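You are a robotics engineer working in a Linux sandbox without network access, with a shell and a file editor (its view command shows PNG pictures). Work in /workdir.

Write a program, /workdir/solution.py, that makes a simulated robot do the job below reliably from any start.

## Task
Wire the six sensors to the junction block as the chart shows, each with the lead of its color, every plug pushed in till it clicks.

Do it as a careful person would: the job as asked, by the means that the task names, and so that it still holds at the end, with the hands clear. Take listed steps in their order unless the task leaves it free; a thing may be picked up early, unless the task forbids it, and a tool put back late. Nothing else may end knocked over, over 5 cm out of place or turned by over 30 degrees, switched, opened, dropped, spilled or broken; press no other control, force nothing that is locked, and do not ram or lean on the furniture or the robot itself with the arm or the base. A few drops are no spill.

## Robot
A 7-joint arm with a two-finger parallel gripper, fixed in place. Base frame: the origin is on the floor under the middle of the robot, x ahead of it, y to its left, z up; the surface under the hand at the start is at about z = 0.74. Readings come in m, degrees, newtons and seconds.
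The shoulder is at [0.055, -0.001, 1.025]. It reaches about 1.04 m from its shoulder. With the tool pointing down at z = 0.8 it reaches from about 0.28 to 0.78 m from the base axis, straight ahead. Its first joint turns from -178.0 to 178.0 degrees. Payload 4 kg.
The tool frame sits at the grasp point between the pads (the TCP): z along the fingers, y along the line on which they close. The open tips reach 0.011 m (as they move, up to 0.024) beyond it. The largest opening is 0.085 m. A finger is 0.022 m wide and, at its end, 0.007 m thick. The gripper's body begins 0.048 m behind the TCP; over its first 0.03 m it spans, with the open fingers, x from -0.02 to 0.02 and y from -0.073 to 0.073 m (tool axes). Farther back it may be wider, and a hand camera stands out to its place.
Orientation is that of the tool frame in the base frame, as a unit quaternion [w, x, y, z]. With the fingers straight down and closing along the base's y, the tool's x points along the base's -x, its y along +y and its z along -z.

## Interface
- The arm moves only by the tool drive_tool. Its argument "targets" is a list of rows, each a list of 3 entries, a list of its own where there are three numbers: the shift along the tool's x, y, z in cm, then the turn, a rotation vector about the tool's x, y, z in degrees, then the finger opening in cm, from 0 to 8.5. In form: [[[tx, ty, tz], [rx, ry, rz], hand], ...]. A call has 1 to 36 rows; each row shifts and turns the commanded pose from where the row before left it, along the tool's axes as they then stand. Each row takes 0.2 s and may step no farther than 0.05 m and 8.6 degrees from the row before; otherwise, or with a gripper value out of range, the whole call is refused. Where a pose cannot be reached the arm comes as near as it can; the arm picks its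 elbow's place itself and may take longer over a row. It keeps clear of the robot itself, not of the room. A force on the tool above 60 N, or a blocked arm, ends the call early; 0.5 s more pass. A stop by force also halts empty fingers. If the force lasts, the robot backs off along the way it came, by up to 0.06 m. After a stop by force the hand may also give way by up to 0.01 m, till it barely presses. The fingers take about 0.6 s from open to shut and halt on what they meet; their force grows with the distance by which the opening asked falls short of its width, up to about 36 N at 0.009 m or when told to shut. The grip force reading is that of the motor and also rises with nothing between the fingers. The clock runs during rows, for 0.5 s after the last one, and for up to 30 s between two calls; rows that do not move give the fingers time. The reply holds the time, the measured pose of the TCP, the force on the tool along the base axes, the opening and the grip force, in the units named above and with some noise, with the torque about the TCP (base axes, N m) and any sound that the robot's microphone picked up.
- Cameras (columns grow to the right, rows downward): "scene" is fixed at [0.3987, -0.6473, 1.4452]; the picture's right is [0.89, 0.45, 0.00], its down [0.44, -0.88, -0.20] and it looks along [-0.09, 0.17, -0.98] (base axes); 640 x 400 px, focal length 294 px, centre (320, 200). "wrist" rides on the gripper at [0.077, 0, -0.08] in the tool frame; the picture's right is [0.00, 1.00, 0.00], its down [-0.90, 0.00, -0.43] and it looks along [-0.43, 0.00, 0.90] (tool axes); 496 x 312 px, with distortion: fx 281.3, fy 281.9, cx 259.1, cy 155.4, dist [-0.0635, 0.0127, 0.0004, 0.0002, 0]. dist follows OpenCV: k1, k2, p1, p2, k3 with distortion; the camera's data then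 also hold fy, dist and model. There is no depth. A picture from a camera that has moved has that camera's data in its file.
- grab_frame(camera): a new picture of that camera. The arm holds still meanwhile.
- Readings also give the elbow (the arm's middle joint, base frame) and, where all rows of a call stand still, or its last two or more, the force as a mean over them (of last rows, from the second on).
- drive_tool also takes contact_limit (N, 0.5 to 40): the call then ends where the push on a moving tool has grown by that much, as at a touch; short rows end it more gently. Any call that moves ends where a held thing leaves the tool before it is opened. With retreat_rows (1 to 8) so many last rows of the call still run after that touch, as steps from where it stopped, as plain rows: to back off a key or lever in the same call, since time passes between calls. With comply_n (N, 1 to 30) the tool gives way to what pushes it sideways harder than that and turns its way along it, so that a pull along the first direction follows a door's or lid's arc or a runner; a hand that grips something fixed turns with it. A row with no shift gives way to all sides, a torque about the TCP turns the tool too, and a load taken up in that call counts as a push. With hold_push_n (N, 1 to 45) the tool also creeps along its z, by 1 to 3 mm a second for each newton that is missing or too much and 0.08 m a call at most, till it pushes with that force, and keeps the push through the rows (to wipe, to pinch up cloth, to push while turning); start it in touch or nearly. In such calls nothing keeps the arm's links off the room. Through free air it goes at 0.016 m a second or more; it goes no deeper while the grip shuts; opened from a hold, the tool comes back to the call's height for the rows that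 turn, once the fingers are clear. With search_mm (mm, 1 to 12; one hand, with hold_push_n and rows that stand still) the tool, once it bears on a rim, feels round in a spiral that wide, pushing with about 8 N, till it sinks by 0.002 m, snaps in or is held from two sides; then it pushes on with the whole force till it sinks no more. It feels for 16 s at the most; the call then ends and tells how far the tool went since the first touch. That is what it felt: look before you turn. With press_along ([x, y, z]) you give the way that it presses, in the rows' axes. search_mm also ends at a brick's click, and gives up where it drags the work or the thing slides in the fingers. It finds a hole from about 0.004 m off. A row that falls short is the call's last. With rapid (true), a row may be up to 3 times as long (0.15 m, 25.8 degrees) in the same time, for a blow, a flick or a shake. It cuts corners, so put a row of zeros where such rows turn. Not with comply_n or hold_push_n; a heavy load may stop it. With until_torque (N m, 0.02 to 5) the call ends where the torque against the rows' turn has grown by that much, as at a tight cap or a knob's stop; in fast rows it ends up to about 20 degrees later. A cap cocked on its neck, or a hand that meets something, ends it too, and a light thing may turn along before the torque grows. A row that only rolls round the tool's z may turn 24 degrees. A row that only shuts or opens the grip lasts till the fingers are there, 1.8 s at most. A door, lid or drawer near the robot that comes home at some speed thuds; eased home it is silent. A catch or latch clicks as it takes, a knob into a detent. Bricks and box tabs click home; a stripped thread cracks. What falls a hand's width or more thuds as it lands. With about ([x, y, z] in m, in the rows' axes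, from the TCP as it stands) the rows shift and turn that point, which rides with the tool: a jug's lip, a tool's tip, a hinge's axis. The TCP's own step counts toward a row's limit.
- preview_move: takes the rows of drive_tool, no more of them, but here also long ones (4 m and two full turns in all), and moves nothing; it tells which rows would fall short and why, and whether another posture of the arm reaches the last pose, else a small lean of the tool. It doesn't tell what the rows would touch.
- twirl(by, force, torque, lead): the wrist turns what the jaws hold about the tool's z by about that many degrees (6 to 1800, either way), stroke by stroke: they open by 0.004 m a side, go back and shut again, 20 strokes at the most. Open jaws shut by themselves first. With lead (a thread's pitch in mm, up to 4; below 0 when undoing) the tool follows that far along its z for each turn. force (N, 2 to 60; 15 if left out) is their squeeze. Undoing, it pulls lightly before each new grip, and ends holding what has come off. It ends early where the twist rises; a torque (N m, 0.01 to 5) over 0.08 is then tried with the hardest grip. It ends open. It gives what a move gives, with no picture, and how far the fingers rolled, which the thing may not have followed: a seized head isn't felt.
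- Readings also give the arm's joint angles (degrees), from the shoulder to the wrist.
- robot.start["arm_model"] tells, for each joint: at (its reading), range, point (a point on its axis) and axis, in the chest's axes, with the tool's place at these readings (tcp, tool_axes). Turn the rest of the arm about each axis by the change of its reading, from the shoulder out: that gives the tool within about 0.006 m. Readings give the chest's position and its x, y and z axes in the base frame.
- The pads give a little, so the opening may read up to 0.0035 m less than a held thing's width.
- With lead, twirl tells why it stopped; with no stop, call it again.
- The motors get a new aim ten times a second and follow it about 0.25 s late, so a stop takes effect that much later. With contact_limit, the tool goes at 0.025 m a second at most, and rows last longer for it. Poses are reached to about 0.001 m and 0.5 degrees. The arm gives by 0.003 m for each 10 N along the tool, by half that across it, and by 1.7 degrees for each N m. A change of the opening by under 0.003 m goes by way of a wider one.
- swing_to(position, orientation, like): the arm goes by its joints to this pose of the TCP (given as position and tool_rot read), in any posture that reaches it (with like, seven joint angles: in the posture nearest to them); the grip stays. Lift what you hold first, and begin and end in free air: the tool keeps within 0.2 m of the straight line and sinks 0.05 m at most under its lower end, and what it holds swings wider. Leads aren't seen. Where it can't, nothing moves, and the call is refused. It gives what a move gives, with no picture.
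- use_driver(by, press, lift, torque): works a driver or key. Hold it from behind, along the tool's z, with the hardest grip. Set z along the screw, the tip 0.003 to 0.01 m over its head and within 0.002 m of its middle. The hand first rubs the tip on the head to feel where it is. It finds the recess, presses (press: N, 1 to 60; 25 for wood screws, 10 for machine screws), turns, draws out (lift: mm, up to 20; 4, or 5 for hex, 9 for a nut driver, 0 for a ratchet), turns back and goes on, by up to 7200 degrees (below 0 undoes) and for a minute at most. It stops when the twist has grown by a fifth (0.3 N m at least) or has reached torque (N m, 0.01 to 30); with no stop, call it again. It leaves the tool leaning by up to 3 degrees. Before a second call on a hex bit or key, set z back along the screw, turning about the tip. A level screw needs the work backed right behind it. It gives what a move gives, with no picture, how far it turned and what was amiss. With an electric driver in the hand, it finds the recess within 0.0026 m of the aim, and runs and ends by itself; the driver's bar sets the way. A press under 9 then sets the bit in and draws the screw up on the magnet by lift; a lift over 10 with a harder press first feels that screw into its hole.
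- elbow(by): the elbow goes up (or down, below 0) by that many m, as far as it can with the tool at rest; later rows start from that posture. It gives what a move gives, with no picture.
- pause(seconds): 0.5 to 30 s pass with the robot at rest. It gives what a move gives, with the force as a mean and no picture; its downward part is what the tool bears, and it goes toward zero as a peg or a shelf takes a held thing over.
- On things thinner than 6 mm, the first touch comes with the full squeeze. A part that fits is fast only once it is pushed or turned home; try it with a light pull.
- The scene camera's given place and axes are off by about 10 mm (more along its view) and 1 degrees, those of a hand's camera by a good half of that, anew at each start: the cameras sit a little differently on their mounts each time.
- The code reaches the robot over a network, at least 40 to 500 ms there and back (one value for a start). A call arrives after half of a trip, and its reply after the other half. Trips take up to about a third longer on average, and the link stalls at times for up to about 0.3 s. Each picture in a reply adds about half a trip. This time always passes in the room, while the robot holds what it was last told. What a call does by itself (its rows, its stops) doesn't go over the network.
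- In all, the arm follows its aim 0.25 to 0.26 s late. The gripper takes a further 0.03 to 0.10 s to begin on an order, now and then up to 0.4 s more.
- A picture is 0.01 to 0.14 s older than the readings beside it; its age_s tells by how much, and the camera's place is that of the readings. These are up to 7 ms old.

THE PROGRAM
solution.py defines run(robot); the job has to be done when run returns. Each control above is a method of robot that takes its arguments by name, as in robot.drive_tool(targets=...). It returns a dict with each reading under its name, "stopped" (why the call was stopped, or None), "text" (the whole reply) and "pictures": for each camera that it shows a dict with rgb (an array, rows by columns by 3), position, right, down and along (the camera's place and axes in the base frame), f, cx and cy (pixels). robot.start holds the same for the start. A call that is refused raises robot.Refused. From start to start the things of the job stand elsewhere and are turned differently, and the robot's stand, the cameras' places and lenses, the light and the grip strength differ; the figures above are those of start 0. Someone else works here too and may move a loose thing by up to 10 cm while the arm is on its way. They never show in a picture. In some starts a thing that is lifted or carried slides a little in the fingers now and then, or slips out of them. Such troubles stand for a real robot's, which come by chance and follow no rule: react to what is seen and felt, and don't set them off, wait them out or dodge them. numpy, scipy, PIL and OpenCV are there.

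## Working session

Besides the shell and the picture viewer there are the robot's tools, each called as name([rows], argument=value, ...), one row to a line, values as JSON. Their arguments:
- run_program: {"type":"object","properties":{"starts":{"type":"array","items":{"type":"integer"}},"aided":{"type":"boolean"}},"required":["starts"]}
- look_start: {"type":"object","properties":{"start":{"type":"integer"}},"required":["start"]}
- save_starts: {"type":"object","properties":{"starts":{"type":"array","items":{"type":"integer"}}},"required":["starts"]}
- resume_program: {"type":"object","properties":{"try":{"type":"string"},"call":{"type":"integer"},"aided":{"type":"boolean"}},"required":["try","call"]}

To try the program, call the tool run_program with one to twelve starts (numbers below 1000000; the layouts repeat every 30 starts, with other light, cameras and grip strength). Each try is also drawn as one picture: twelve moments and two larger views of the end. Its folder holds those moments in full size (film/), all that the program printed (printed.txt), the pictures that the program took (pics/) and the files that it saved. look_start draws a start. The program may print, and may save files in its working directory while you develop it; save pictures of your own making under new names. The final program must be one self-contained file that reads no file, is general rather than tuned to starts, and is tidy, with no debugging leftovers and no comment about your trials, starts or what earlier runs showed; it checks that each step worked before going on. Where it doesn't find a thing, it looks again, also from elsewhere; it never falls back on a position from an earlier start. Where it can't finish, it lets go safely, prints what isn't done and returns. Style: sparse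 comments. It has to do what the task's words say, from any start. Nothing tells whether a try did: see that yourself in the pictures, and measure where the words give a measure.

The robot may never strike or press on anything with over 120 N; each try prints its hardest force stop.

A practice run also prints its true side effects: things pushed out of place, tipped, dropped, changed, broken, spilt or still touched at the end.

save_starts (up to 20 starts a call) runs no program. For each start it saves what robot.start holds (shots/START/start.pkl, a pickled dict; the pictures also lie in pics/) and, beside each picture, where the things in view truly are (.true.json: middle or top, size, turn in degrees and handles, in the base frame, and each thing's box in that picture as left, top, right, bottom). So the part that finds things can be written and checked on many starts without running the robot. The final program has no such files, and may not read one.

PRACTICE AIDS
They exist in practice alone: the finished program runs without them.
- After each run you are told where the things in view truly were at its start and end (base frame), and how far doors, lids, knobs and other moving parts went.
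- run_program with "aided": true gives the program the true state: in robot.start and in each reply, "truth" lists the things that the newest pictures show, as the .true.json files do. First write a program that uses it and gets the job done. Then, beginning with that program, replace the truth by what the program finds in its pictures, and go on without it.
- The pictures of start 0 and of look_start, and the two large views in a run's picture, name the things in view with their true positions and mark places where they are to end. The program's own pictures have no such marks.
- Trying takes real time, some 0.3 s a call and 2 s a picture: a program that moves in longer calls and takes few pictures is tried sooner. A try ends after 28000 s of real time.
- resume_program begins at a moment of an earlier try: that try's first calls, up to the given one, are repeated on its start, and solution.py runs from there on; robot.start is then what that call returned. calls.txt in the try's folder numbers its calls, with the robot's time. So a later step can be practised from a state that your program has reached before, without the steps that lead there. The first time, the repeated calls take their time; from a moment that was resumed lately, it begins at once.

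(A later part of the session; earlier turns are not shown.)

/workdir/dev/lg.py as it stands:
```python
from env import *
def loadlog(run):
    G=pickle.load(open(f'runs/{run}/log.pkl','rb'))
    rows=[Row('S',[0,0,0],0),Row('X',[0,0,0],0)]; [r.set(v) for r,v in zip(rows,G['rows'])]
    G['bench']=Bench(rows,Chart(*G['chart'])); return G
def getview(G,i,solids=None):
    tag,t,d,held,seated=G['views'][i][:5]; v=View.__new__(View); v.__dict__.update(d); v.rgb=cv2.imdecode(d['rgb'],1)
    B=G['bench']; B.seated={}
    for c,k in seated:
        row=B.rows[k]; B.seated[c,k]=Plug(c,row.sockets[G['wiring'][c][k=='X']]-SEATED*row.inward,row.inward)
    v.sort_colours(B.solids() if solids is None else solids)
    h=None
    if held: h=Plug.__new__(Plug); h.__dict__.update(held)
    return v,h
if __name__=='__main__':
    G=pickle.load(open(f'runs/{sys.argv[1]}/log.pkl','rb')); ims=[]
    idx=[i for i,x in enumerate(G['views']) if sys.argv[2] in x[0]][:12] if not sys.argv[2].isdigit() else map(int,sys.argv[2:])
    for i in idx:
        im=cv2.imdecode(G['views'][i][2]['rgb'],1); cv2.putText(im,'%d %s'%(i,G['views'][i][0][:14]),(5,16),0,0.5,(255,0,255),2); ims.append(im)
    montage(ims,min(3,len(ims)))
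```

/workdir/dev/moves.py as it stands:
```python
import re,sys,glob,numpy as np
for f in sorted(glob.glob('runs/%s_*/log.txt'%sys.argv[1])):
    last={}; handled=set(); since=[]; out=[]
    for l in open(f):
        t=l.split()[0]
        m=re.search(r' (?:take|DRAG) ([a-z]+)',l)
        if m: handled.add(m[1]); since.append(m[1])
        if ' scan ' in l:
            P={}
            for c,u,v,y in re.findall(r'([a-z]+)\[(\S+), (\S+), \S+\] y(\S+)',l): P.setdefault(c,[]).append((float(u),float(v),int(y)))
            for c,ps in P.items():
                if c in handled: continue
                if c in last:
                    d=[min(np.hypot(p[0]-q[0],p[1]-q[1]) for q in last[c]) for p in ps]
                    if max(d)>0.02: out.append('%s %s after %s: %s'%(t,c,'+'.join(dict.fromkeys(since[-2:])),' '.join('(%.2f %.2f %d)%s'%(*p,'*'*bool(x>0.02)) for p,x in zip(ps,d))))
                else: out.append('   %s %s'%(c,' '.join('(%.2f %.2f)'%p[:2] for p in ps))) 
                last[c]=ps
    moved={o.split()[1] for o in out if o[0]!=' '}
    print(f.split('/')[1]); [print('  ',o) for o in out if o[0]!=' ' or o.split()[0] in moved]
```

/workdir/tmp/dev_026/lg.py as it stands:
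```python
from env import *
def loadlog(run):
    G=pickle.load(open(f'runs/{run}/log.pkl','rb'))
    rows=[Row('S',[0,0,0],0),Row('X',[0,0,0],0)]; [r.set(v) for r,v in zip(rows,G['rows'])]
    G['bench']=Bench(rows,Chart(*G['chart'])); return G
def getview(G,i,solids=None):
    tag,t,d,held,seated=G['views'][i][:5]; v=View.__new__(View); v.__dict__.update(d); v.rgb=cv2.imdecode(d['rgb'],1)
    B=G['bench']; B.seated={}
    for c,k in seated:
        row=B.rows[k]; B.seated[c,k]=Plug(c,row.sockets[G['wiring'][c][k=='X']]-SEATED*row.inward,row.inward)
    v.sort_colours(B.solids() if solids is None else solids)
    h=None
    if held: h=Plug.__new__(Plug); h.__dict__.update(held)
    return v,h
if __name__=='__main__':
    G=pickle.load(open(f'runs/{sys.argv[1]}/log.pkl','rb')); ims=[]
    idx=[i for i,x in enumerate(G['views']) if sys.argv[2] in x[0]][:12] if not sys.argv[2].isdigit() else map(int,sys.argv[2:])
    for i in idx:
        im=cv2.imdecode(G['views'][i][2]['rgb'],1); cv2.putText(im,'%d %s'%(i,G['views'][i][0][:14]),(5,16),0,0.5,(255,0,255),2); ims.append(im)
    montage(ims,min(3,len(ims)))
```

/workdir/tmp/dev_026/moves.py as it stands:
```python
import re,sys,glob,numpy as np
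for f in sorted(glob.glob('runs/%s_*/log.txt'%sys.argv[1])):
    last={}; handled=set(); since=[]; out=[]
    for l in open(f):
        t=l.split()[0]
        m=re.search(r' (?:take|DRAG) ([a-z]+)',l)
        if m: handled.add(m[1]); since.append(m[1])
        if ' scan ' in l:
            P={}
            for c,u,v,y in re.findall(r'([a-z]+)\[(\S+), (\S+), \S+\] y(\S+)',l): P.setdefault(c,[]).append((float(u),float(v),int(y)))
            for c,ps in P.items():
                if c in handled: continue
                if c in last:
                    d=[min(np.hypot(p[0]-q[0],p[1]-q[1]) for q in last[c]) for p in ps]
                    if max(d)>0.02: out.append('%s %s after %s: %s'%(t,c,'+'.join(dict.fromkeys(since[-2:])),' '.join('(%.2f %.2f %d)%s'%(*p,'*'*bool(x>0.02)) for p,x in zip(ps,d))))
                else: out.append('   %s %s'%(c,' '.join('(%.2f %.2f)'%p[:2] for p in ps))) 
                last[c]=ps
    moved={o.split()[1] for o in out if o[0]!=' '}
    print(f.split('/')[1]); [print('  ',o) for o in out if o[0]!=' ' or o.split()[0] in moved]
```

run_program(starts=[62,67,71,76,82,34])

```text
start 62: the program ran to its end; ended at 1329 s after 536 calls; force stops 0; side effects: none; picture: runs/029_start62/film.png
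truly, at the start (base frame, m): yellow lead middle [0.484, -0.331, 0.785]; yellow plug middle [0.582, -0.364, 0.747], turned -104.0 degrees; yellow plug middle [0.571, -0.408, 0.748], turned -104.0 degrees; green lead middle [0.414, 0.453, 0.743]; green plug middle [0.548, 0.457, 0.747], turned -98.0 degrees; green plug middle [0.542, 0.412, 0.747], turned -98.0 degrees; orange lead middle [0.384, -0.585, 0.743]; orange plug middle [0.515, -0.612, 0.747], turned -111.0 degrees; orange plug middle [0.499, -0.654, 0.747], turned -111.0 degrees; blue lead middle [0.59, 0.225, 0.743]; blue plug middle [0.724, 0.211, 0.747], turned -106.0 degrees; blue plug middle [0.712, 0.167, 0.747], turned -106.0 degrees; red lead middle [0.616, 0.361, 0.743]; red plug middle [0.75, 0.333, 0.747], turned -124.0 degrees; red plug middle [0.725, 0.296, 0.747], turned -124.0 degrees; white lead middle [0.457, -0.5, 0.743]
truly, at the end (base frame, m): yellow lead middle [0.396, -0.02, 0.762]; yellow plug middle [0.456, -0.19, 0.781], turned -71.0 degrees; yellow plug middle [0.456, 0.15, 0.78], turned -89.0 degrees; green lead middle [0.372, -0.061, 0.765]; green plug middle [0.456, -0.23, 0.781], turned -90.0 degrees; green plug middle [0.456, 0.109, 0.781], turned -89.0 degrees; orange lead middle [0.356, -0.041, 0.763]; orange plug middle [0.456, -0.15, 0.781], turned -91.0 degrees; orange plug middle [0.456, 0.07, 0.78], turned -89.0 degrees; blue lead middle [0.368, -0.142, 0.772]; blue plug middle [0.456, -0.31, 0.78], turned -90.0 degrees; blue plug middle [0.456, 0.029, 0.781], turned -89.0 degrees; red lead middle [0.373, -0.178, 0.768]; red plug middle [0.456, -0.35, 0.781], turned -91.0 degrees; red plug middle [0.456, -0.01, 0.781], turned -89.0 degrees; white lead middle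 [0.356, -0.16, 0.761]
All six sensors are wired.
cpu 72 views 86 1325.8  ['949:search red', '961:over red']

start 67: the program ran to its end; ended at 1624 s after 703 calls; force stops 0; side effects: none; picture: runs/029_start67/film.png
truly, at the start (base frame, m): yellow lead middle [0.53, -0.368, 0.743]; yellow plug middle [0.663, -0.34, 0.747], turned -93.0 degrees; yellow plug middle [0.661, -0.385, 0.747], turned -93.0 degrees; green lead middle [0.379, 0.429, 0.745]; green plug middle [0.494, 0.5, 0.747], turned -68.0 degrees; green plug middle [0.509, 0.457, 0.749], turned -67.0 degrees; orange lead middle [0.618, -0.541, 0.743]; orange plug middle [0.75, -0.515, 0.747], turned -114.0 degrees; blue lead middle [0.555, 0.291, 0.743]; blue plug middle [0.687, 0.269, 0.747], turned -109.0 degrees; blue plug middle [0.672, 0.226, 0.747], turned -109.0 degrees; red lead middle [0.472, 0.42, 0.743]; red plug middle [0.608, 0.431, 0.747], turned -93.0 degrees; red plug middle [0.599, 0.387, 0.747], turned -90.0 degrees; white lead middle [0.519, -0.5, 0.743]; white plug middle [0.65, -0.473, 0.747], turned -88.0 degrees
truly, at the end (base frame, m): yellow lead middle [0.375, 0.03, 0.765]; yellow plug middle [0.456, -0.14, 0.781], turned -91.0 degrees; yellow plug middle [0.456, 0.2, 0.78], turned -89.0 degrees; green lead middle [0.375, -0.011, 0.764]; green plug middle [0.456, -0.18, 0.781], turned -91.0 degrees; green plug middle [0.456, 0.16, 0.781], turned -89.0 degrees; orange lead middle [0.362, 0.017, 0.772]; orange plug middle [0.456, -0.1, 0.781], turned 90.0 degrees; orange plug middle [0.456, 0.12, 0.78], turned 90.0 degrees; blue lead middle [0.373, -0.092, 0.776]; blue plug middle [0.456, -0.26, 0.781], turned -90.0 degrees; blue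 plug middle [0.456, 0.079, 0.781], turned -89.0 degrees; red lead middle [0.39, -0.126, 0.776]; red plug middle [0.456, 0.04, 0.781], turned -89.0 degrees; red plug middle [0.456, -0.3, 0.78], turned 89.0 degrees; white lead middle [0.356, -0.111, 0.758]
All six sensors are wired.
cpu 145 views 140 1621.2  ['632:pick_up:the plug is hemmed in', '665:sight:the plug is not where it was', '878:pick_up:the plug is hemmed in', '911:pick_up:the plug is hemmed in', '931:search orange', '973:pick_up:the plug is hemmed in', '1002:search red', '1045:drag red', '1302:search orange', '1362:drag orange']

start 71: the program ran to its end; ended at 1348 s after 573 calls; force stops 0; side effects: none; picture: runs/029_start71/film.png
truly, at the start (base frame, m): yellow lead middle [0.112, -0.577, 0.744]; yellow plug middle [0.24, -0.568, 0.747], turned -134.0 degrees; yellow plug middle [0.208, -0.6, 0.747], turned -134.0 degrees; green lead middle [0.793, -0.104, 0.743]; green plug middle [0.842, -0.229, 0.747], turned -168.0 degrees; green plug middle [0.798, -0.238, 0.747], turned -167.0 degrees; orange lead middle [0.068, -0.774, 0.743]; orange plug middle [0.191, -0.827, 0.747], turned -123.0 degrees; orange plug middle [0.167, -0.865, 0.747], turned -123.0 degrees; blue lead middle [0.593, -0.111, 0.743]; blue plug middle [0.712, -0.174, 0.747], turned -128.0 degrees; blue plug middle [0.684, -0.21, 0.747], turned -128.0 degrees; red lead middle [0.701, 0.005, 0.743]; red plug middle [0.781, -0.103, 0.748], turned -153.0 degrees; red plug middle [0.74, -0.123, 0.747], turned -153.0 degrees; white lead middle [0.149, -0.718, 0.743]
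truly, at the end (base frame, m): yellow lead middle [0.33, -0.227, 0.765]; yellow plug middle [0.259, -0.386, 0.781], turned -135.0 degrees; yellow plug middle [0.499, -0.146, 0.781], turned -134.0 degrees; green lead middle [0.291, -0.236, 0.762]; green plug middle [0.231, -0.414, 0.781], turned -135.0 degrees; green plug middle [0.471, -0.174, 0.78], turned -134.0 degrees; orange lead middle [0.294, -0.208, 0.769]; orange plug middle [0.443, -0.202, 0.781], turned -135.0 degrees; orange plug middle [0.287, -0.358, 0.781], turned 52.0 degrees; blue lead middle [0.232, -0.291, 0.769]; blue plug middle [0.174, -0.471, 0.78], turned -135.0 degrees; blue plug middle [0.414, -0.231, 0.781], turned -134.0 degrees; red lead middle [0.207, -0.319, 0.776]; red plug middle [0.146, -0.499, 0.781], turned -136.0 degrees; red plug middle [0.386, -0.259, 0.781], turned -134.0 degrees; white lead middle [0.21, -0.295, 0.758]
All six sensors are wired.
cpu 108 views 96 1344.0  ['847:pick_up:the plug is hemmed in', '906:setdown', '1131:setdown']

start 76: the program ran to its end; ended at 1838 s after 833 calls; force stops 0; side effects: cw white lead a on the floor; picture: runs/029_start76/film.png
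truly, at the start (base frame, m): yellow lead middle [0.593, -0.226, 0.745]; yellow plug middle [0.689, -0.132, 0.748], turned -56.0 degrees; yellow plug middle [0.714, -0.169, 0.748], turned -56.0 degrees; green lead middle [0.365, 0.628, 0.743]; green plug middle [0.493, 0.668, 0.747], turned -82.0 degrees; green plug middle [0.499, 0.623, 0.747], turned -82.0 degrees; orange lead middle [0.539, -0.44, 0.743]; orange plug middle [0.67, -0.413, 0.747], turned -88.0 degrees; orange plug middle [0.672, -0.458, 0.747], turned -88.0 degrees; blue lead middle [0.468, 0.399, 0.743]; blue plug middle [0.576, 0.451, 0.747], turned -54.0 degrees; blue plug middle [0.602, 0.415, 0.747], turned -54.0 degrees; red lead middle [0.61, 0.563, 0.743]; red plug middle [0.745, 0.564, 0.747], turned -99.0 degrees; white lead middle [0.611, -0.202, 0.744]; white plug middle [0.734, -0.254, 0.747], turned -122.0 degrees
truly, at the end (base frame, m): yellow lead middle [0.375, 0.18, 0.766]; yellow plug middle [0.456, 0.01, 0.781], turned -90.0 degrees; yellow plug middle [0.457, 0.35, 0.78], turned -90.0 degrees; green lead middle [0.376, 0.138, 0.763]; green plug middle [0.456, -0.03, 0.78], turned -90.0 degrees; green plug middle [0.456, 0.309, 0.78], turned -89.0 degrees; orange lead middle [0.356, 0.16, 0.76]; orange plug middle [0.456, 0.05, 0.78], turned -90.0 degrees; orange plug middle [0.457, 0.27, 0.78], turned -89.0 degrees; blue lead middle [0.387, 0.065, 0.759]; blue plug middle [0.456, -0.11, 0.78], turned -91.0 degrees; blue plug middle [0.457, 0.23, 0.78], turned -90.0 degrees; red lead middle [0.374, 0.021, 0.766]; red plug middle [0.456, -0.15, 0.78], turned -91.0 degrees; red plug middle [0.456, 0.19, 0.78], turned -90.0 degrees; white lead middle [0.857, -0.5, 0.177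]
Not wired: the white lead
cpu 162 views 170 1834.7  ['586:search orange', '598:over orange', '792:carry:the lead caught or slipped', '792:wire:the lead caught or slipped', '906:line_up:the plug has turned in the fingers', '919:setdown', '1291:search white', '1319:drag white', '1383:search white', '1451:drag white', '1533:pick_up:the plug is hemmed in', '1566:sight:the plug is not where it was', '1589:search white', '1620:drag white', '1684:search white', '1713:drag white', '1713:grip_cable:the lead offers no hold', '1736:search white', '1757:drag white', '1757:grip_cable:the lead offers no hold', '1778:search white', '1799:drag white', '1799:grip_cable:the lead offers no hold']

start 82: the program ran to its end; ended at 1603 s after 801 calls; force stops 0; side effects: none; picture: runs/029_start82/film.png
truly, at the start (base frame, m): yellow lead middle [0.19, -0.505, 0.776]; yellow plug middle [0.188, -0.615, 0.747], turned -171.0 degrees; yellow plug middle [0.144, -0.621, 0.748], turned -169.0 degrees; green lead middle [0.829, 0.012, 0.742]; green plug middle [0.885, -0.11, 0.747], turned -165.0 degrees; green plug middle [0.841, -0.122, 0.747], turned -165.0 degrees; orange lead middle [0.127, -0.727, 0.743]; orange plug middle [0.228, -0.813, 0.747], turned -169.0 degrees; orange plug middle [0.184, -0.822, 0.747], turned -169.0 degrees; blue lead middle [0.664, -0.143, 0.743]; blue plug middle [0.776, -0.217, 0.747], turned -133.0 degrees; blue plug middle [0.745, -0.25, 0.747], turned -133.0 degrees; red lead middle [0.621, -0.022, 0.743]; red plug middle [0.733, -0.096, 0.747], turned -133.0 degrees; red plug middle [0.703, -0.129, 0.747], turned -133.0 degrees; white lead middle [0.098, -0.649, 0.743]
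truly, at the end (base frame, m): yellow lead middle [0.492, -0.005, 0.751]; yellow plug middle [0.633, -0.039, 0.751], turned -89.0 degrees; yellow plug middle [0.499, -0.146, 0.78], turned -135.0 degrees; green lead middle [0.292, -0.237, 0.765]; green plug middle [0.231, -0.414, 0.781], turned -136.0 degrees; green plug middle [0.471, -0.174, 0.781], turned -134.0 degrees; orange lead middle [0.298, -0.206, 0.77]; orange plug middle [0.287, -0.358, 0.781], turned -135.0 degrees; orange plug middle [0.443, -0.203, 0.78], turned -135.0 degrees; blue lead middle [0.233, -0.29, 0.771]; blue plug middle [0.174, -0.471, 0.78], turned -136.0 degrees; blue plug middle [0.415, -0.231, 0.78], turned -135.0 degrees; red lead middle [0.208, -0.319, 0.766]; red plug middle [0.146, -0.499, 0.78], turned -136.0 degrees; red plug middle [0.386, -0.259, 0.78], turned -135.0 degrees; white lead middle [0.209, -0.295, 0.76]
Not wired: the yellow lead
cpu 107 views 143 1599.6  ['1094:close_on:the fingers caught too much', '1136:close_on:the fingers caught too much', '1153:search yellow', '1168:over yellow', '1268:close_on:the fingers caught too much', '1311:carry:the lead caught or slipped', '1354:close_on:the fingers caught too much', '1395:close_on:the fingers caught too much', '1411:search yellow', '1426:over yellow', '1526:close_on:the fingers caught too much', '1569:close_on:the fingers caught too much']

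start 34: the program ran to its end; ended at 1599 s after 765 calls; force stops 0; side effects: cw orange lead a on the floor; cw orange lead b on the floor; picture: runs/029_start34/film.png
truly, at the start (base frame, m): yellow lead middle [0.099, -0.56, 0.744]; yellow plug middle [0.221, -0.59, 0.747], turned -150.0 degrees; yellow plug middle [0.182, -0.612, 0.747], turned -150.0 degrees; green lead middle [0.743, -0.093, 0.745]; green plug middle [0.83, -0.194, 0.747], turned -151.0 degrees; green plug middle [0.79, -0.216, 0.747], turned -151.0 degrees; orange lead middle [0.094, -0.744, 0.743]; orange plug middle [0.192, -0.835, 0.747], turned -143.0 degrees; orange plug middle [0.156, -0.862, 0.747], turned -143.0 degrees; blue lead middle [0.609, -0.203, 0.743]; blue plug middle [0.664, -0.316, 0.747], turned -149.0 degrees; blue plug middle [0.625, -0.339, 0.747], turned -149.0 degrees; red lead middle [0.73, 0.011, 0.743]; red plug middle [0.78, -0.113, 0.747], turned -167.0 degrees; red plug middle [0.736, -0.123, 0.747], turned -167.0 degrees; white lead middle [0.206, -0.637, 0.745]
truly, at the end (base frame, m): yellow lead middle [0.331, -0.227, 0.766]; yellow plug middle [0.259, -0.386, 0.781], turned -135.0 degrees; yellow plug middle [0.499, -0.146, 0.78], turned -134.0 degrees; green lead middle [0.29, -0.237, 0.761]; green plug middle [0.231, -0.414, 0.781], turned -135.0 degrees; green plug middle [0.471, -0.174, 0.781], turned -134.0 degrees; blue lead middle [0.235, -0.293, 0.767]; blue plug middle [0.174, -0.471, 0.781], turned -135.0 degrees; blue plug middle [0.414, -0.231, 0.781], turned -134.0 degrees; red lead middle [0.207, -0.319, 0.77]; red plug middle [0.146, -0.499, 0.781], turned -136.0 degrees; red plug middle [0.386, -0.259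, 0.781], turned -134.0 degrees; white lead middle [0.213, -0.302, 0.759]; white plug middle [0.203, -0.442, 0.781], turned -136.0 degrees; white plug middle [0.358, -0.287, 0.781], turned -134.0 degrees
Not wired: the orange lead
cpu 171 views 175 1595.5  ['735:search yellow', '826:pick_up:the plug is hemmed in', '855:pick_up:the plug is hemmed in', '892:pick_up:the plug is hemmed in', '925:pick_up:the plug is hemmed in', '943:search orange', '1000:drag orange', '1078:sight:the plug is not where it was', '1110:sight:the plug is not where it was', '1135:search red', '1170:drag red', '1405:search orange', '1507:drag orange', '1507:grip_cable:the lead offers no hold', '1530:search orange', '1561:drag orange', '1561:grip_cable:the lead offers no hold']
```

```bash
cd /workdir; cat dev/show.sh; cat dev/top.py | head -60; dev/show.sh 029_start82 1000 1330 230
```

```text
#!/bin/sh
# run from to
grep -v -e '   view' -e ' scan ' -e 'drive {.contact_limit.: [4-9]}' -e 'hold_push' runs/$1/log.txt | awk -v a=$2 -v b=$3 '$1>=a && $1<=b' | cut -c1-${4:-135}
# top-down rectified views: run u0 v0 size idx...
from lg import *
def top(G,i,u0,v0,size,px=300):
    B=G['bench']; v=View.__new__(View); d=G['views'][i][2]; v.__dict__.update(d); v.rgb=cv2.imdecode(d['rgb'],1)
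    pts=grid(B.place(u0,v0,0.005),B.along,-B.inward,(size,size),size/px); im=v.sample(v.rgb,pts)
    for u in np.arange(-0.7,0.71,0.1):
        for w in np.arange(-0.3,0.51,0.1): cv2.circle(im,(int(px/2+(u-u0)*px/size),int(px/2-(w-v0)*px/size)),1 if abs(w)>0.01 else 2,(255,0,255),-1)
    cv2.putText(im,'%d %ds %s'%(i,G['views'][i][1],G['views'][i][0][:6]),(5,16),0,0.5,(255,255,0),1); return im
if __name__=='__main__':
    ims=[]
    for spec in sys.argv[1:]:
        run,u0,v0,size,t0,t1=spec.split(','); G=loadlog(run); u0,v0,size,t0,t1=map(float,(u0,v0,size,t0,t1)); P=G['bench'].place(u0,v0); last=-99
        for i,x in enumerate(G['views']):
            v=View.__new__(View); v.__dict__.update(x[2]); uv=v.project(P)
            if t0<=x[1]<=t1 and 20<uv[0]<476 and 0<uv[1]<290 and (P-v.position)@v.axes[:,2]>0.05 and 'chart' not in x[0] and x[1]-last>float(__import__('os').environ.get('GAP',0)): ims.append(top(G,i,u0,v0,size)); last=x[1]
    montage(ims[:15],5)
1036.9  laid [-0.41, -0.02, 0.0]
1044.6  refit c[-1.2, 0.2, 20.2] pitch9.9 yaw-0.8 0.0148
1054.3  pushed True ['snap'] off [-0.1  2.5  1.4]
1072.0 WIRE yellow[-0.402, -0.037, 0.007] y48 p0 b0.97 n0.70 flip1 tilt0 roll0 op0.026 cost0.0 direct ['S']
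1080.6  sight yellow[-0.402, -0.038, 0.007] y47 p0 b0.94 n0.82
1080.6  take yellow[-0.402, -0.038, 0.007] y47 p0 b0.94 n0.82 flip1 tilt0 roll0 op0.026 cost0.0 direct
1094.4 !! TROUBLE in close_on the fingers caught too much | None | w 0.0257 [-0.403, -0.039, 0.116] 
1111.2 WIRE yellow[-0.404, -0.038, 0.007] y47 p0 b0.97 n0.68 flip1 tilt0 roll0 op0.026 cost2.0 direct ['S']
1122.3  sight yellow[-0.404, -0.04, 0.007] y46 p0 b0.95 n0.85
1122.3  take yellow[-0.404, -0.04, 0.007] y46 p0 b0.95 n0.85 flip1 tilt0 roll0 op0.026 cost2.0 direct
1136.5 !! TROUBLE in close_on the fingers caught too much | None | w 0.0256 [-0.403, -0.04, 0.117] 
1153.2 SEARCH yellow
1168.0 START OVER yellow
1168.0  take yellow[-0.25, -0.025, 0.04] y0 p0 b0.00 n0.00 flip1 tilt0 roll0 op0.026 cost0.0 INDIRECT
1180.8  took 0.0151 c[0.1, -0.0, 18.1] pitch0.2 yaw-0.0 off [-0.4  0.4 -0.5]
1184.4      drive {'contact_limit': 20} stop= heard=pop F=[0.0, 0.5, 0.0] w=0.0151 j= 
1223.2  laid [-0.41, -0.02, 0.0]
1231.0  refit c[-0.4, 0.1, 18.2] pitch0.4 yaw-0.1 0.0149
1239.0  pushed True ['snap'] off [-0.4  0.   0.4]
1247.7 WIRE yellow[-0.412, -0.031, 0.007] y50 p0 b0.97 n0.69 flip1 tilt0 roll0 op0.026 cost0.0 direct ['S']
1255.8  sight yellow[-0.412, -0.033, 0.007] y50 p0 b0.95 n0.82
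1255.8  take yellow[-0.412, -0.033, 0.007] y50 p0 b0.95 n0.82 flip1 tilt0 roll0 op0.026 cost0.0 direct
1268.3 !! TROUBLE in close_on the fingers caught too much | None | w 0.0255 [-0.41, -0.032, 0.117] 
1286.3 WIRE yellow[-0.413, -0.031, 0.007] y49 p0 b0.96 n0.67 flip1 tilt0 roll0 op0.026 cost2.0 direct ['S']
1297.8  sight yellow[-0.412, -0.033, 0.007] y49 p0 b0.95 n0.83
1297.8  take yellow[-0.412, -0.033, 0.007] y49 p0 b0.95 n0.83 flip1 tilt0 roll0 op0.026 cost2.0 direct
1308.0  took 0.0163 c[-0.1, -0.0, 24.7] pitch0.0 yaw0.0 off [ 1.1 -1.3  8.2]
1311.5 !! TROUBLE in carry the lead caught or slipped | stopped in row 5: the held thing left the tool; the commanded pose is now the measured one | w 0.0 [-0.411, -0.036, 0.096] 
1329.6 WIRE yellow[-0.422, -0.016, 0.007] y50 p0 b0.96 n0.65 flip1 tilt0 roll0 op0.026 cost0.0 direct ['S']
```

View /workdir/runs/029_start82/film.png

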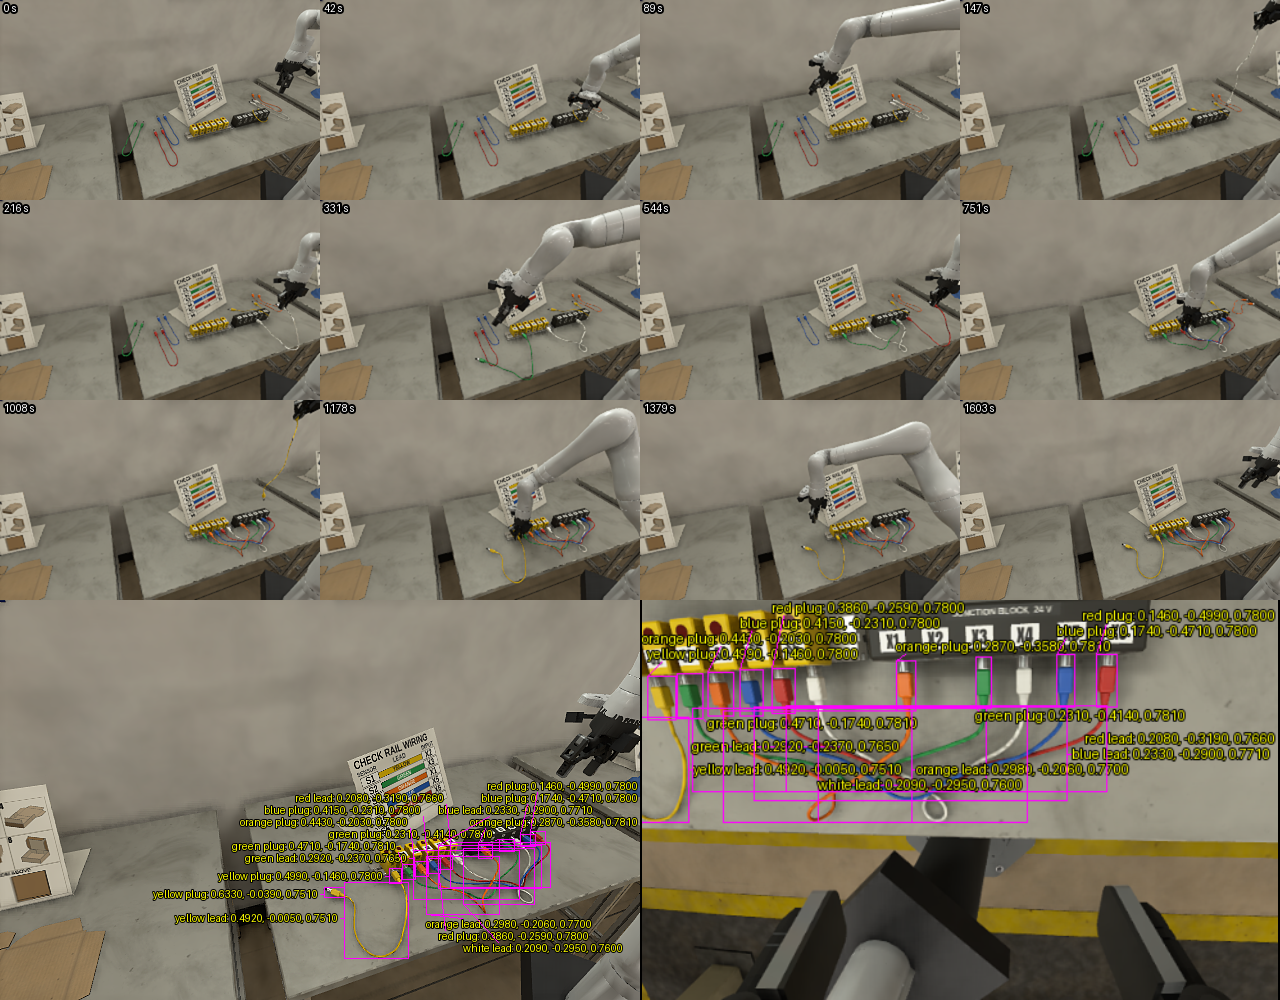

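```bash
cd /workdir; ls runs/029_start82; awk '$0 ~ / 10(8[0-9]|9[0-5])\./' runs/029_start82/calls.txt | cut -c1-260 | head -20; GAP=0 python3 dev/top.py 029_start82,-0.40,-0.04,0.14,1070,1300; cat dev/p5_plug.py
```

```text
calls.txt
film
film.png
log.pkl
log.txt
pics
printed.txt
solution.py
451 1080.6 s drive_tool
452 1080.7 s grab_frame
453 1082.4 s drive_tool
454 1083.3 s drive_tool
455 1084.3 s drive_tool
456 1086.5 s drive_tool
457 1087.5 s drive_tool
458 1088.6 s drive_tool
459 1089.6 s drive_tool
460 1090.4 s drive_tool
461 1091.5 s drive_tool
462 1092.7 s drive_tool
463 1093.5 s drive_tool
464 1094.4 s drive_tool
465 1095.6 s drive_tool


# ------------------------------------------------------------------- plugs

PLUG_HALF = 0.0075     # half the side of its square body
PLUG_TIP = 0.035       # from the middle of the body
SEATED = 0.0244        # from the middle of the body to the socket's face
SIDE, TOP, SLEEVE, NOSE = 1, 2, 3, 4


class Plug:
    """centre is the middle of its body, axis points toward its tip."""

    def __init__(self, colour, centre, axis, above=UP):
        self.colour, self.centre, self.axis = colour, np.array(centre, float), unit(axis)
        self.aside = unit(np.cross(above, self.axis))
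        self.above = np.cross(self.axis, self.aside)
        self.body = self.nose = self.fit = 0.0   # how plainly it was seen
        self.crowded = self.covered = False

    def at(self, points):
        return self.centre + np.asarray(points, float) @ np.array([self.axis, self.aside, self.above])

    def moved(self, along=0.0, aside=0.0, above=0.0, yaw=0.0, pitch=0.0):
        axis = self.axis + np.tan(yaw) * self.aside + np.tan(pitch) * self.above
        return Plug(self.colour, self.at([along, aside, above]), axis, self.above)

    def carried(self, shift, R):
        return Plug(self.colour, shift + R @ self.centre, R @ self.axis, R @ self.above)

    def solid(self):
        corners = list(product((-0.028, SEATED), (-0.0085, 0.0085), (-0.0085, 0.0085)))
        return Solid(self.at(corners), (*COLOURS, "black"))

    def inspect(self, view):
        """Notes whether other things lie where the fingers go, or across its back."""
        rest = np.ones_like(view.clear["table"])
        view.blank(rest, self.at(list(product((-0.03, 0.036), (-0.009, 0.009), (-0.008, 0.009)))))
        foreign = sum(ramp(view.maps[name], 0.3, 0.7) for name in COLOURS if name != self.colour)
        beside = [(s, side * t, -0.003) for s in np.linspace(-0.013, 0.013, 14) for side in (-1, 1) for t in np.linspace(0.009, 0.021, 7)]
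        back = [(s, t, PLUG_HALF) for s in np.linspace(-0.011, 0.011, 12) for t in (-0.004, 0, 0.004)]
        self.crowded = view.sample((foreign + ramp(view.maps[self.colour], 0.3, 0.7)) * rest, self.at([beside])).mean() > 0.025
        self.covered = view.sample(foreign, self.at([back])).mean() > 0.15
        return self


def plug_parts():
    """Convex parts of a plug, as (kind, corners)."""
    def tube(*rings):
        return np.array([(s, r * np.cos(a), r * np.sin(a)) for s, r in rings for a in np.arange(12) * np.pi / 6])

    edge = PLUG_HALF - 0.0015
    outline = [(y * a, z * b) for y, z in ((PLUG_HALF, edge), (edge, PLUG_HALF)) for a in (-1, 1) for b in (-1, 1)]
    return [(TOP, tube((-0.026, 0.0033), (-0.012, 0.005))),
            (SIDE, np.array([(s, y, z) for s in (-0.012, 0.0122) for y, z in outline])),
            (TOP, np.array(list(product((-0.012, 0.0122), (-0.007, 0.007), (PLUG_HALF,))))),
            (SLEEVE, tube((0.0122, 0.007), (0.025, 0.007))),
            (NOSE, tube((0.025, 0.00425), (PLUG_TIP, 0.00425)))]


PLUG_PARTS = plug_parts()


class Outline:
    """Compares a plug's outline with the piece of a picture around its expected place."""

    def __init__(self, view, plug, room=0.012):
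        self.view = view
        corners = view.project(plug.at(list(product((-0.026 - room, PLUG_TIP + room), *[(-0.008 - room, 0.008 + room)] * 2))))
        pixel = np.linalg.norm(plug.centre - view.position) / view.focal[0]
        self.zoom, self.corner = pixel / 0.0004, corners.min(0)
        size = np.clip((corners.max(0) - self.corner) * self.zoom, 8, 400).astype(int)
        shift = np.array([[1 / self.zoom, 0, self.corner[0]], [0, 1 / self.zoom, self.corner[1]]])

        def cut(image):
            return cv2.warpAffine(image, shift, tuple(size.tolist()), flags=cv2.INTER_LINEAR | cv2.WARP_INVERSE_MAP)

        self.clear, self.clear_black = cut(view.clear[plug.colour]), cut(view.clear["black"])
        self.colour, self.black = cut(view.maps[plug.colour]), cut(view.maps["black"])
        own, strict = self.colour - 0.5 * self.clear, plug.colour != "white"
        self.worth = np.stack([0 * own, own if strict else 0.3 * (own + 0.3 * self.clear), own,
                               0.5 * strict * (0.3 * self.clear - self.colour),
                               1.5 * (self.black - 0.5 * self.clear_black)]).reshape(5, -1)
        self.index = np.arange(self.worth.shape[1])

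    def draw(self, plug):
        labels = np.zeros(self.colour.shape, np.uint8)
        level = (self.view.position - plug.centre) @ plug.axis
        for kind, corners in sorted(PLUG_PARTS, key=lambda part: -abs(np.clip(level, *part[1][[0, -1], 0]) - level)):
            uv = (self.view.project(plug.at(corners)) - self.corner) * self.zoom
            cv2.fillConvexPoly(labels, cv2.convexHull(np.round(16 * uv).astype(np.int32)), kind, shift=4)
        return labels

    def score(self, plug):
        return self.worth[self.draw(plug).ravel(), self.index].sum() / 1500

    def rate(self, plug):
        labels = self.draw(plug)
        plug.body, sleeve, plug.nose = (float(image[labels == kind].sum() / max((labels == kind).sum(), 1)) for image, kind
                                        in ((self.colour, TOP), (self.colour, SLEEVE), (self.black, NOSE)))
        if plug.colour != "white":
            plug.body -= max(0.0, 1.5 * sleeve - 0.3)
        return plug


def fit_plug(plug, views, steps, leeway=None):
    """The plug moved, in the ways that steps names, to where the views show it."""
    outlines = [Outline(view, plug) for view in views]

    def score(x):
        by = dict(zip(steps, x))
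        moved = plug.moved(**by)
        return sum(o.score(moved) for o in outlines) - sum(0.01 * (by[k] / size) ** 2 for k, size in (leeway or {}).items())

    x, value = climb(score, list(steps.values()))
    fitted = outlines[-1].rate(plug.moved(**dict(zip(steps, x))))
    fitted.fit = value
    return fitted


FLAT = dict(along=0.002, aside=0.002, yaw=0.1)


def plugs_in(view, colour, near, size, z=TABLE_Z + PLUG_HALF):
    """The plugs of a colour within a square, taken to lie level at height z; the plainest first."""
    points = grid(np.array([*near[:2], z]), np.eye(3)[0], np.eye(3)[1], (size, size), 0.0015)
    mass = cv2.GaussianBlur(view.sample(view.maps[colour], points + PLUG_HALF * UP), (0, 0), 2.7)
    tops = np.argwhere((mass > 0.58) & (mass == ndimage.maximum_filter(mass, 9)))
    coloured = [(list(product((-9, -3, 3, 9), (-4.5, 0, 4.5), (7.5,))), 1.0), (list(product((-8, 0, 8), (-14, 14), (0,))), -0.5),
                ([(-18, 0, 4)], 0.3), ([(18, -3, 6), (18, 3, 6)], -0.3 * (colour != "white"))]
    black = [(list(product((27, 30), (-1.5, 1.5), (3,))), 0.8), ([(41, 0, 0), (30, -10, 0), (30, 10, 0)], -0.4)]
    guesses = [Plug(colour, along * heading(yaw), heading(yaw))
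               for yaw in rad(np.arange(0, 360, 8)) for along in (-0.008, -0.004, 0, 0.004, 0.008)]
    probes = [(view.maps[name], np.array([guess.at(0.001 * np.array(spots)) for guess in guesses]), weight)
              for name, groups in ((colour, coloured), ("black", black)) for spots, weight in groups]
    rough = []
    for place in points[tuple(tops.T)]:
        scores = sum(weight * view.sample(image, spots + place).mean(1) for image, spots, weight in probes)
        best = guesses[scores.argmax()]
        rough.append((scores.max(), Plug(colour, best.centre + place, best.axis)))
    found = []
    for score, plug in sorted(rough, key=lambda item: -item[0])[:20]:
        ring = plug.at([[(s, t, 0) for s in np.linspace(-0.02, 0.045, 12) for t in (-0.022, -0.015, 0.015, 0.022)]])
        on_table = view.sample(view.maps["table"], ring).sum() > 0.3 * view.sample(view.clear["table"], ring).sum()
        if score > 1.05 and on_table and all(np.linalg.norm(plug.centre - other.centre) > 0.013 for other in found):
            plug = fit_plug(plug, [view], FLAT)
            if plug.body > 0.55 and plug.nose > 0.3 and all(np.linalg.norm(plug.centre - other.centre) > 0.012 for other in found):
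                found.append(plug)
    return found


def locate(first, second, views):
    """The plug that two views show at these places, or None if they can't be the same one."""
    rays = [unit(plug.centre - view.position) for plug, view in zip((first, second), views)]
    heights = TABLE_Z + PLUG_HALF + np.arange(0, 0.09, 0.001)
    a, b = (view.position + np.outer((heights - view.position[2]) / ray[2], ray) for view, ray in zip(views, rays))
    gaps = np.linalg.norm(a - b, axis=1)
    k = np.argmin(gaps + 0.05 * (heights - heights[0]))
    if gaps[k] > 0.005 or first.axis @ second.axis < 0.9:
        return None
    flat = fit_plug(Plug(second.colour, b[0], second.axis * [1, 1, 0]), views, FLAT)
    free = fit_plug(Plug(second.colour, b[k], second.axis), views, dict(FLAT, above=0.002, pitch=0.1),
                    dict(above=0.01, pitch=0.15))
    raised = free.centre[2] - heights[0] > 0.0015 + 0.012 * abs(free.axis[2])
    return free if raised and free.fit > flat.fit + 0.04 else flat
```

View /workdir/tmp/a.png

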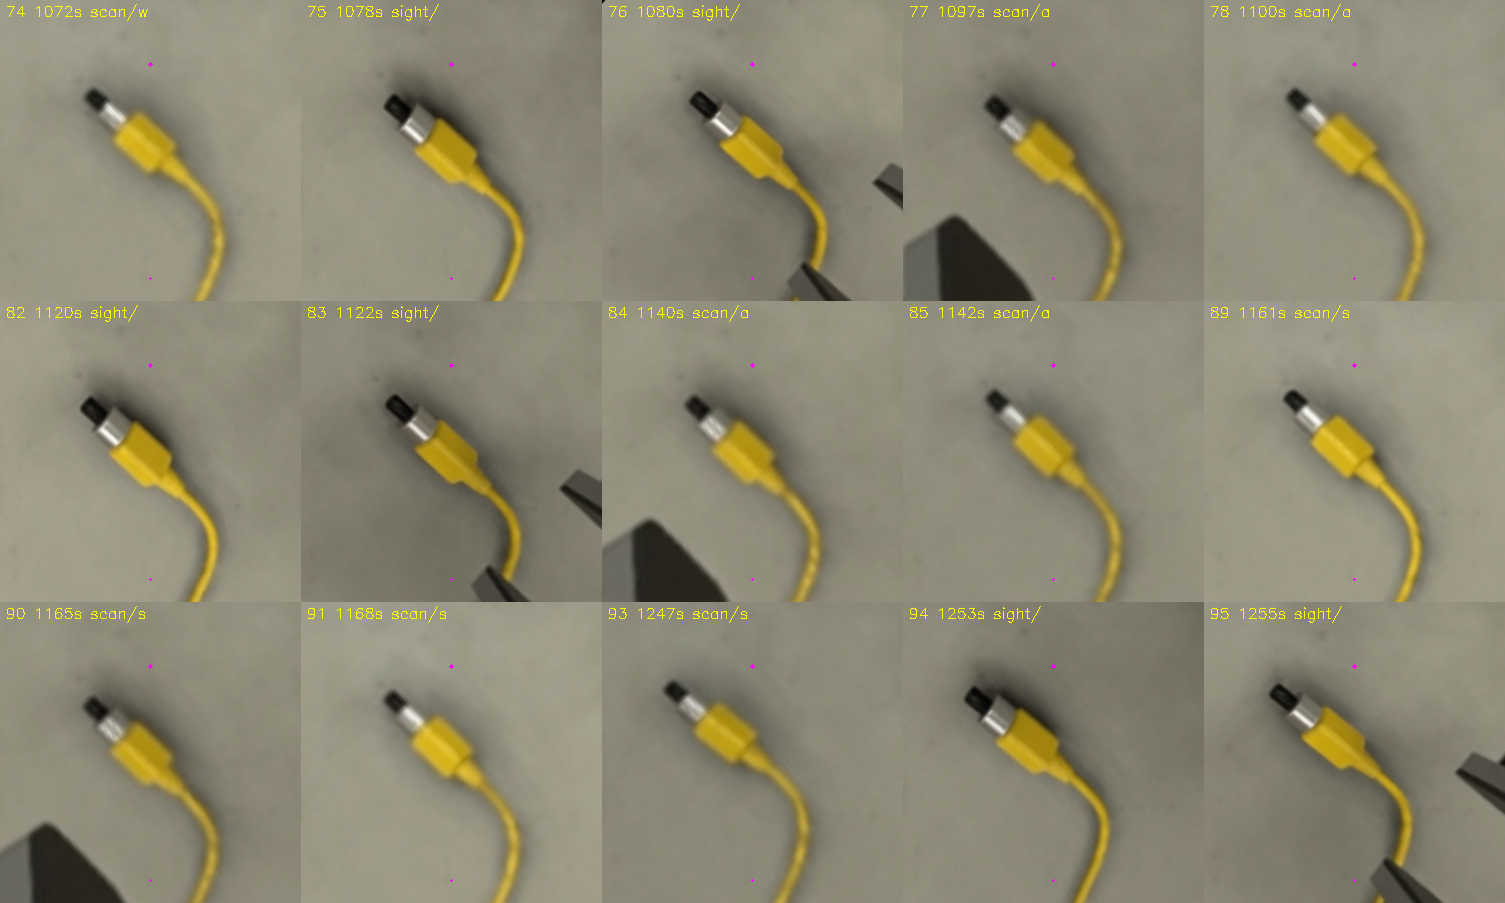

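```bash
cd /workdir; dev/show.sh 029_start76 0 1700 150 | grep -v -e ' refit' -e ' pushed' -e ' sight' -e ' take ' -e ' took'; python3 dev/moves.py 029
```

```text
  76.9 prepared {'yellow': (0, 1), 'green': (1, 2), 'orange': (2, 0), 'blue': (3, 4), 'red': (4, 5), 'white': (5, 3)} [ 0.0018 -0.0001  0.0018 -0.0111
  96.6 WIRE blue[-0.349, 0.096, 0.007] y36 p0 b0.93 n0.75 flip1 tilt0 roll0 op0.026 cost0.0 direct []
 182.1  laid [0.41, -0.02, 0.0]
 237.2 WIRE blue[0.353, -0.004, 0.007] y-1 p0 b0.92 n0.78 flip1 tilt0 roll0 op0.026 cost0.0 direct ['X']
 312.3 WIRE green[-0.523, 0.019, 0.007] y7 p0 b0.90 n0.79 flip1 tilt10 roll0 op0.026 cost0.3 direct []
 373.0  laid [-0.41, -0.02, 0.0]
 396.9 WIRE green[-0.444, -0.014, 0.007] y34 p0 b0.89 n0.74 flip1 tilt0 roll0 op0.026 cost0.0 direct ['S']
 468.6 WIRE orange[0.558, 0.19, 0.007] y2 p0 b0.92 n0.79 flip1 tilt10 roll0 op0.026 cost0.3 direct []
 548.2  laid [-0.41, -0.02, 0.0]
 586.1 SEARCH orange
 598.1 START OVER orange
 614.3      drive {'contact_limit': 20} stop= heard=pop F=[-0.4, 0.5, -0.3] w=0.015 j= 
 661.6  laid [-0.45, -0.04, 0.0]
 688.8 WIRE orange[-0.429, -0.033, 0.007] y44 p0 b0.93 n0.77 flip1 tilt0 roll0 op0.026 cost0.0 direct ['S']
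 757.5 WIRE yellow[0.271, 0.234, 0.007] y33 p0 b0.95 n0.73 flip1 tilt10 roll0 op0.026 cost0.3 direct []
 792.8 !! TROUBLE in carry the lead caught or slipped | stopped in row 1: the held thing left the tool; the commanded pose is now the measured one | w
 792.8 !! TROUBLE in wire the lead caught or slipped | stopped in row 1: the held thing left the tool; the commanded pose is now the measured one | w 
 817.6 WIRE red[-0.46, 0.275, 0.007] y-10 p0 b0.92 n0.77 flip1 tilt30 roll16 op0.021 cost3.8 direct []
 898.4  laid [0.41, -0.02, 0.0]
 906.5 !! TROUBLE in line_up the plug has turned in the fingers | None | w 0.0153 [0.249, -0.07, 0.087] 
 919.4  set down [0.4, -0.06, 0.0]
 940.9 WIRE red[0.4, -0.056, 0.007] y-23 p0 b0.96 n0.81 flip1 tilt0 roll0 op0.026 cost0.0 direct []
 995.3  laid [0.45, -0.04, 0.0]
1021.3 WIRE red[0.453, -0.037, 0.007] y-33 p0 b0.93 n0.78 flip1 tilt0 roll0 op0.026 cost0.0 direct ['X']
1094.3 WIRE yellow[0.267, 0.237, 0.007] y35 p0 b0.95 n0.73 flip1 tilt10 roll0 op0.026 cost0.3 direct []
1178.2  laid [-0.45, -0.04, 0.0]
1217.5 WIRE yellow[-0.48, -0.024, 0.007] y37 p0 b0.95 n0.77 flip1 tilt0 roll0 op0.026 cost0.0 direct ['S']
1291.4 SEARCH white
1319.1 DRAG white
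1383.4 SEARCH white
1451.3 DRAG white
1517.8 WIRE white[0.36, 0.279, 0.007] y14 p0 b0.87 n0.78 flip1 tilt10 roll0 op0.026 cost0.3 direct []
1533.2 !! TROUBLE in pick_up the plug is hemmed in | None | w 0.0258 [0.332, 0.322, 0.111] 
1556.7 WIRE white[0.313, 0.397, 0.007] y32 p0 b0.91 n0.84 flip1 tilt20 roll-16 op0.026 cost2.4 direct []
1589.5 SEARCH white
1620.1 DRAG white
1684.0 SEARCH white
1692.9      drive {} stop= heard=thud, thud, thud, thud F=[-0.2, -0.3, -0.8] w=0.0849 j= 
029_start34
      yellow (0.30 0.08) (0.26 0.09)
      orange (0.45 0.25) (0.50 0.24)
   380.4 yellow after green+white: (0.42 0.18 -57)* (0.39 0.21 -70)* (0.26 0.09 -15)
   444.0 orange after white: (0.47 0.26 -13)* (0.50 0.24 -7)
029_start62
      red (-0.40 0.24) (-0.44 0.27)
   569.8 red after white+green: (-0.35 0.22 -48)* (-0.40 0.24 -34) (-0.44 0.27 -34)
029_start67
      red (-0.44 0.12) (-0.48 0.13)
      blue (-0.32 0.21) (-0.28 0.19)
      orange (0.46 0.27)
   421.1 red after green: (-0.43 0.20 3)*
   421.1 blue after green: (-0.28 0.19 -20) (-0.28 0.23 -42)*
   963.2 orange after blue: (0.59 0.26 -65)*
   1002.2 orange after blue: (0.59 0.26 -65) (0.59 0.24 -47)*
029_start71
      red (-0.44 0.13) (-0.48 0.14)
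   362.4 red after white+green: (-0.42 0.14 -79)* (-0.42 0.18 -85)* (-0.48 0.14 -17)
029_start76
029_start82
      yellow (0.33 0.06) (0.30 0.09)
      orange (0.45 0.23) (0.41 0.26)
   186.7 yellow after white: (0.34 0.16 0)* (0.13 0.15 58)*
   515.3 yellow after green+red: (0.33 0.18 0)* (0.09 0.10 89)*
   785.0 orange after blue: (0.59 0.08 -110)* (0.59 0.13 -111)*
```

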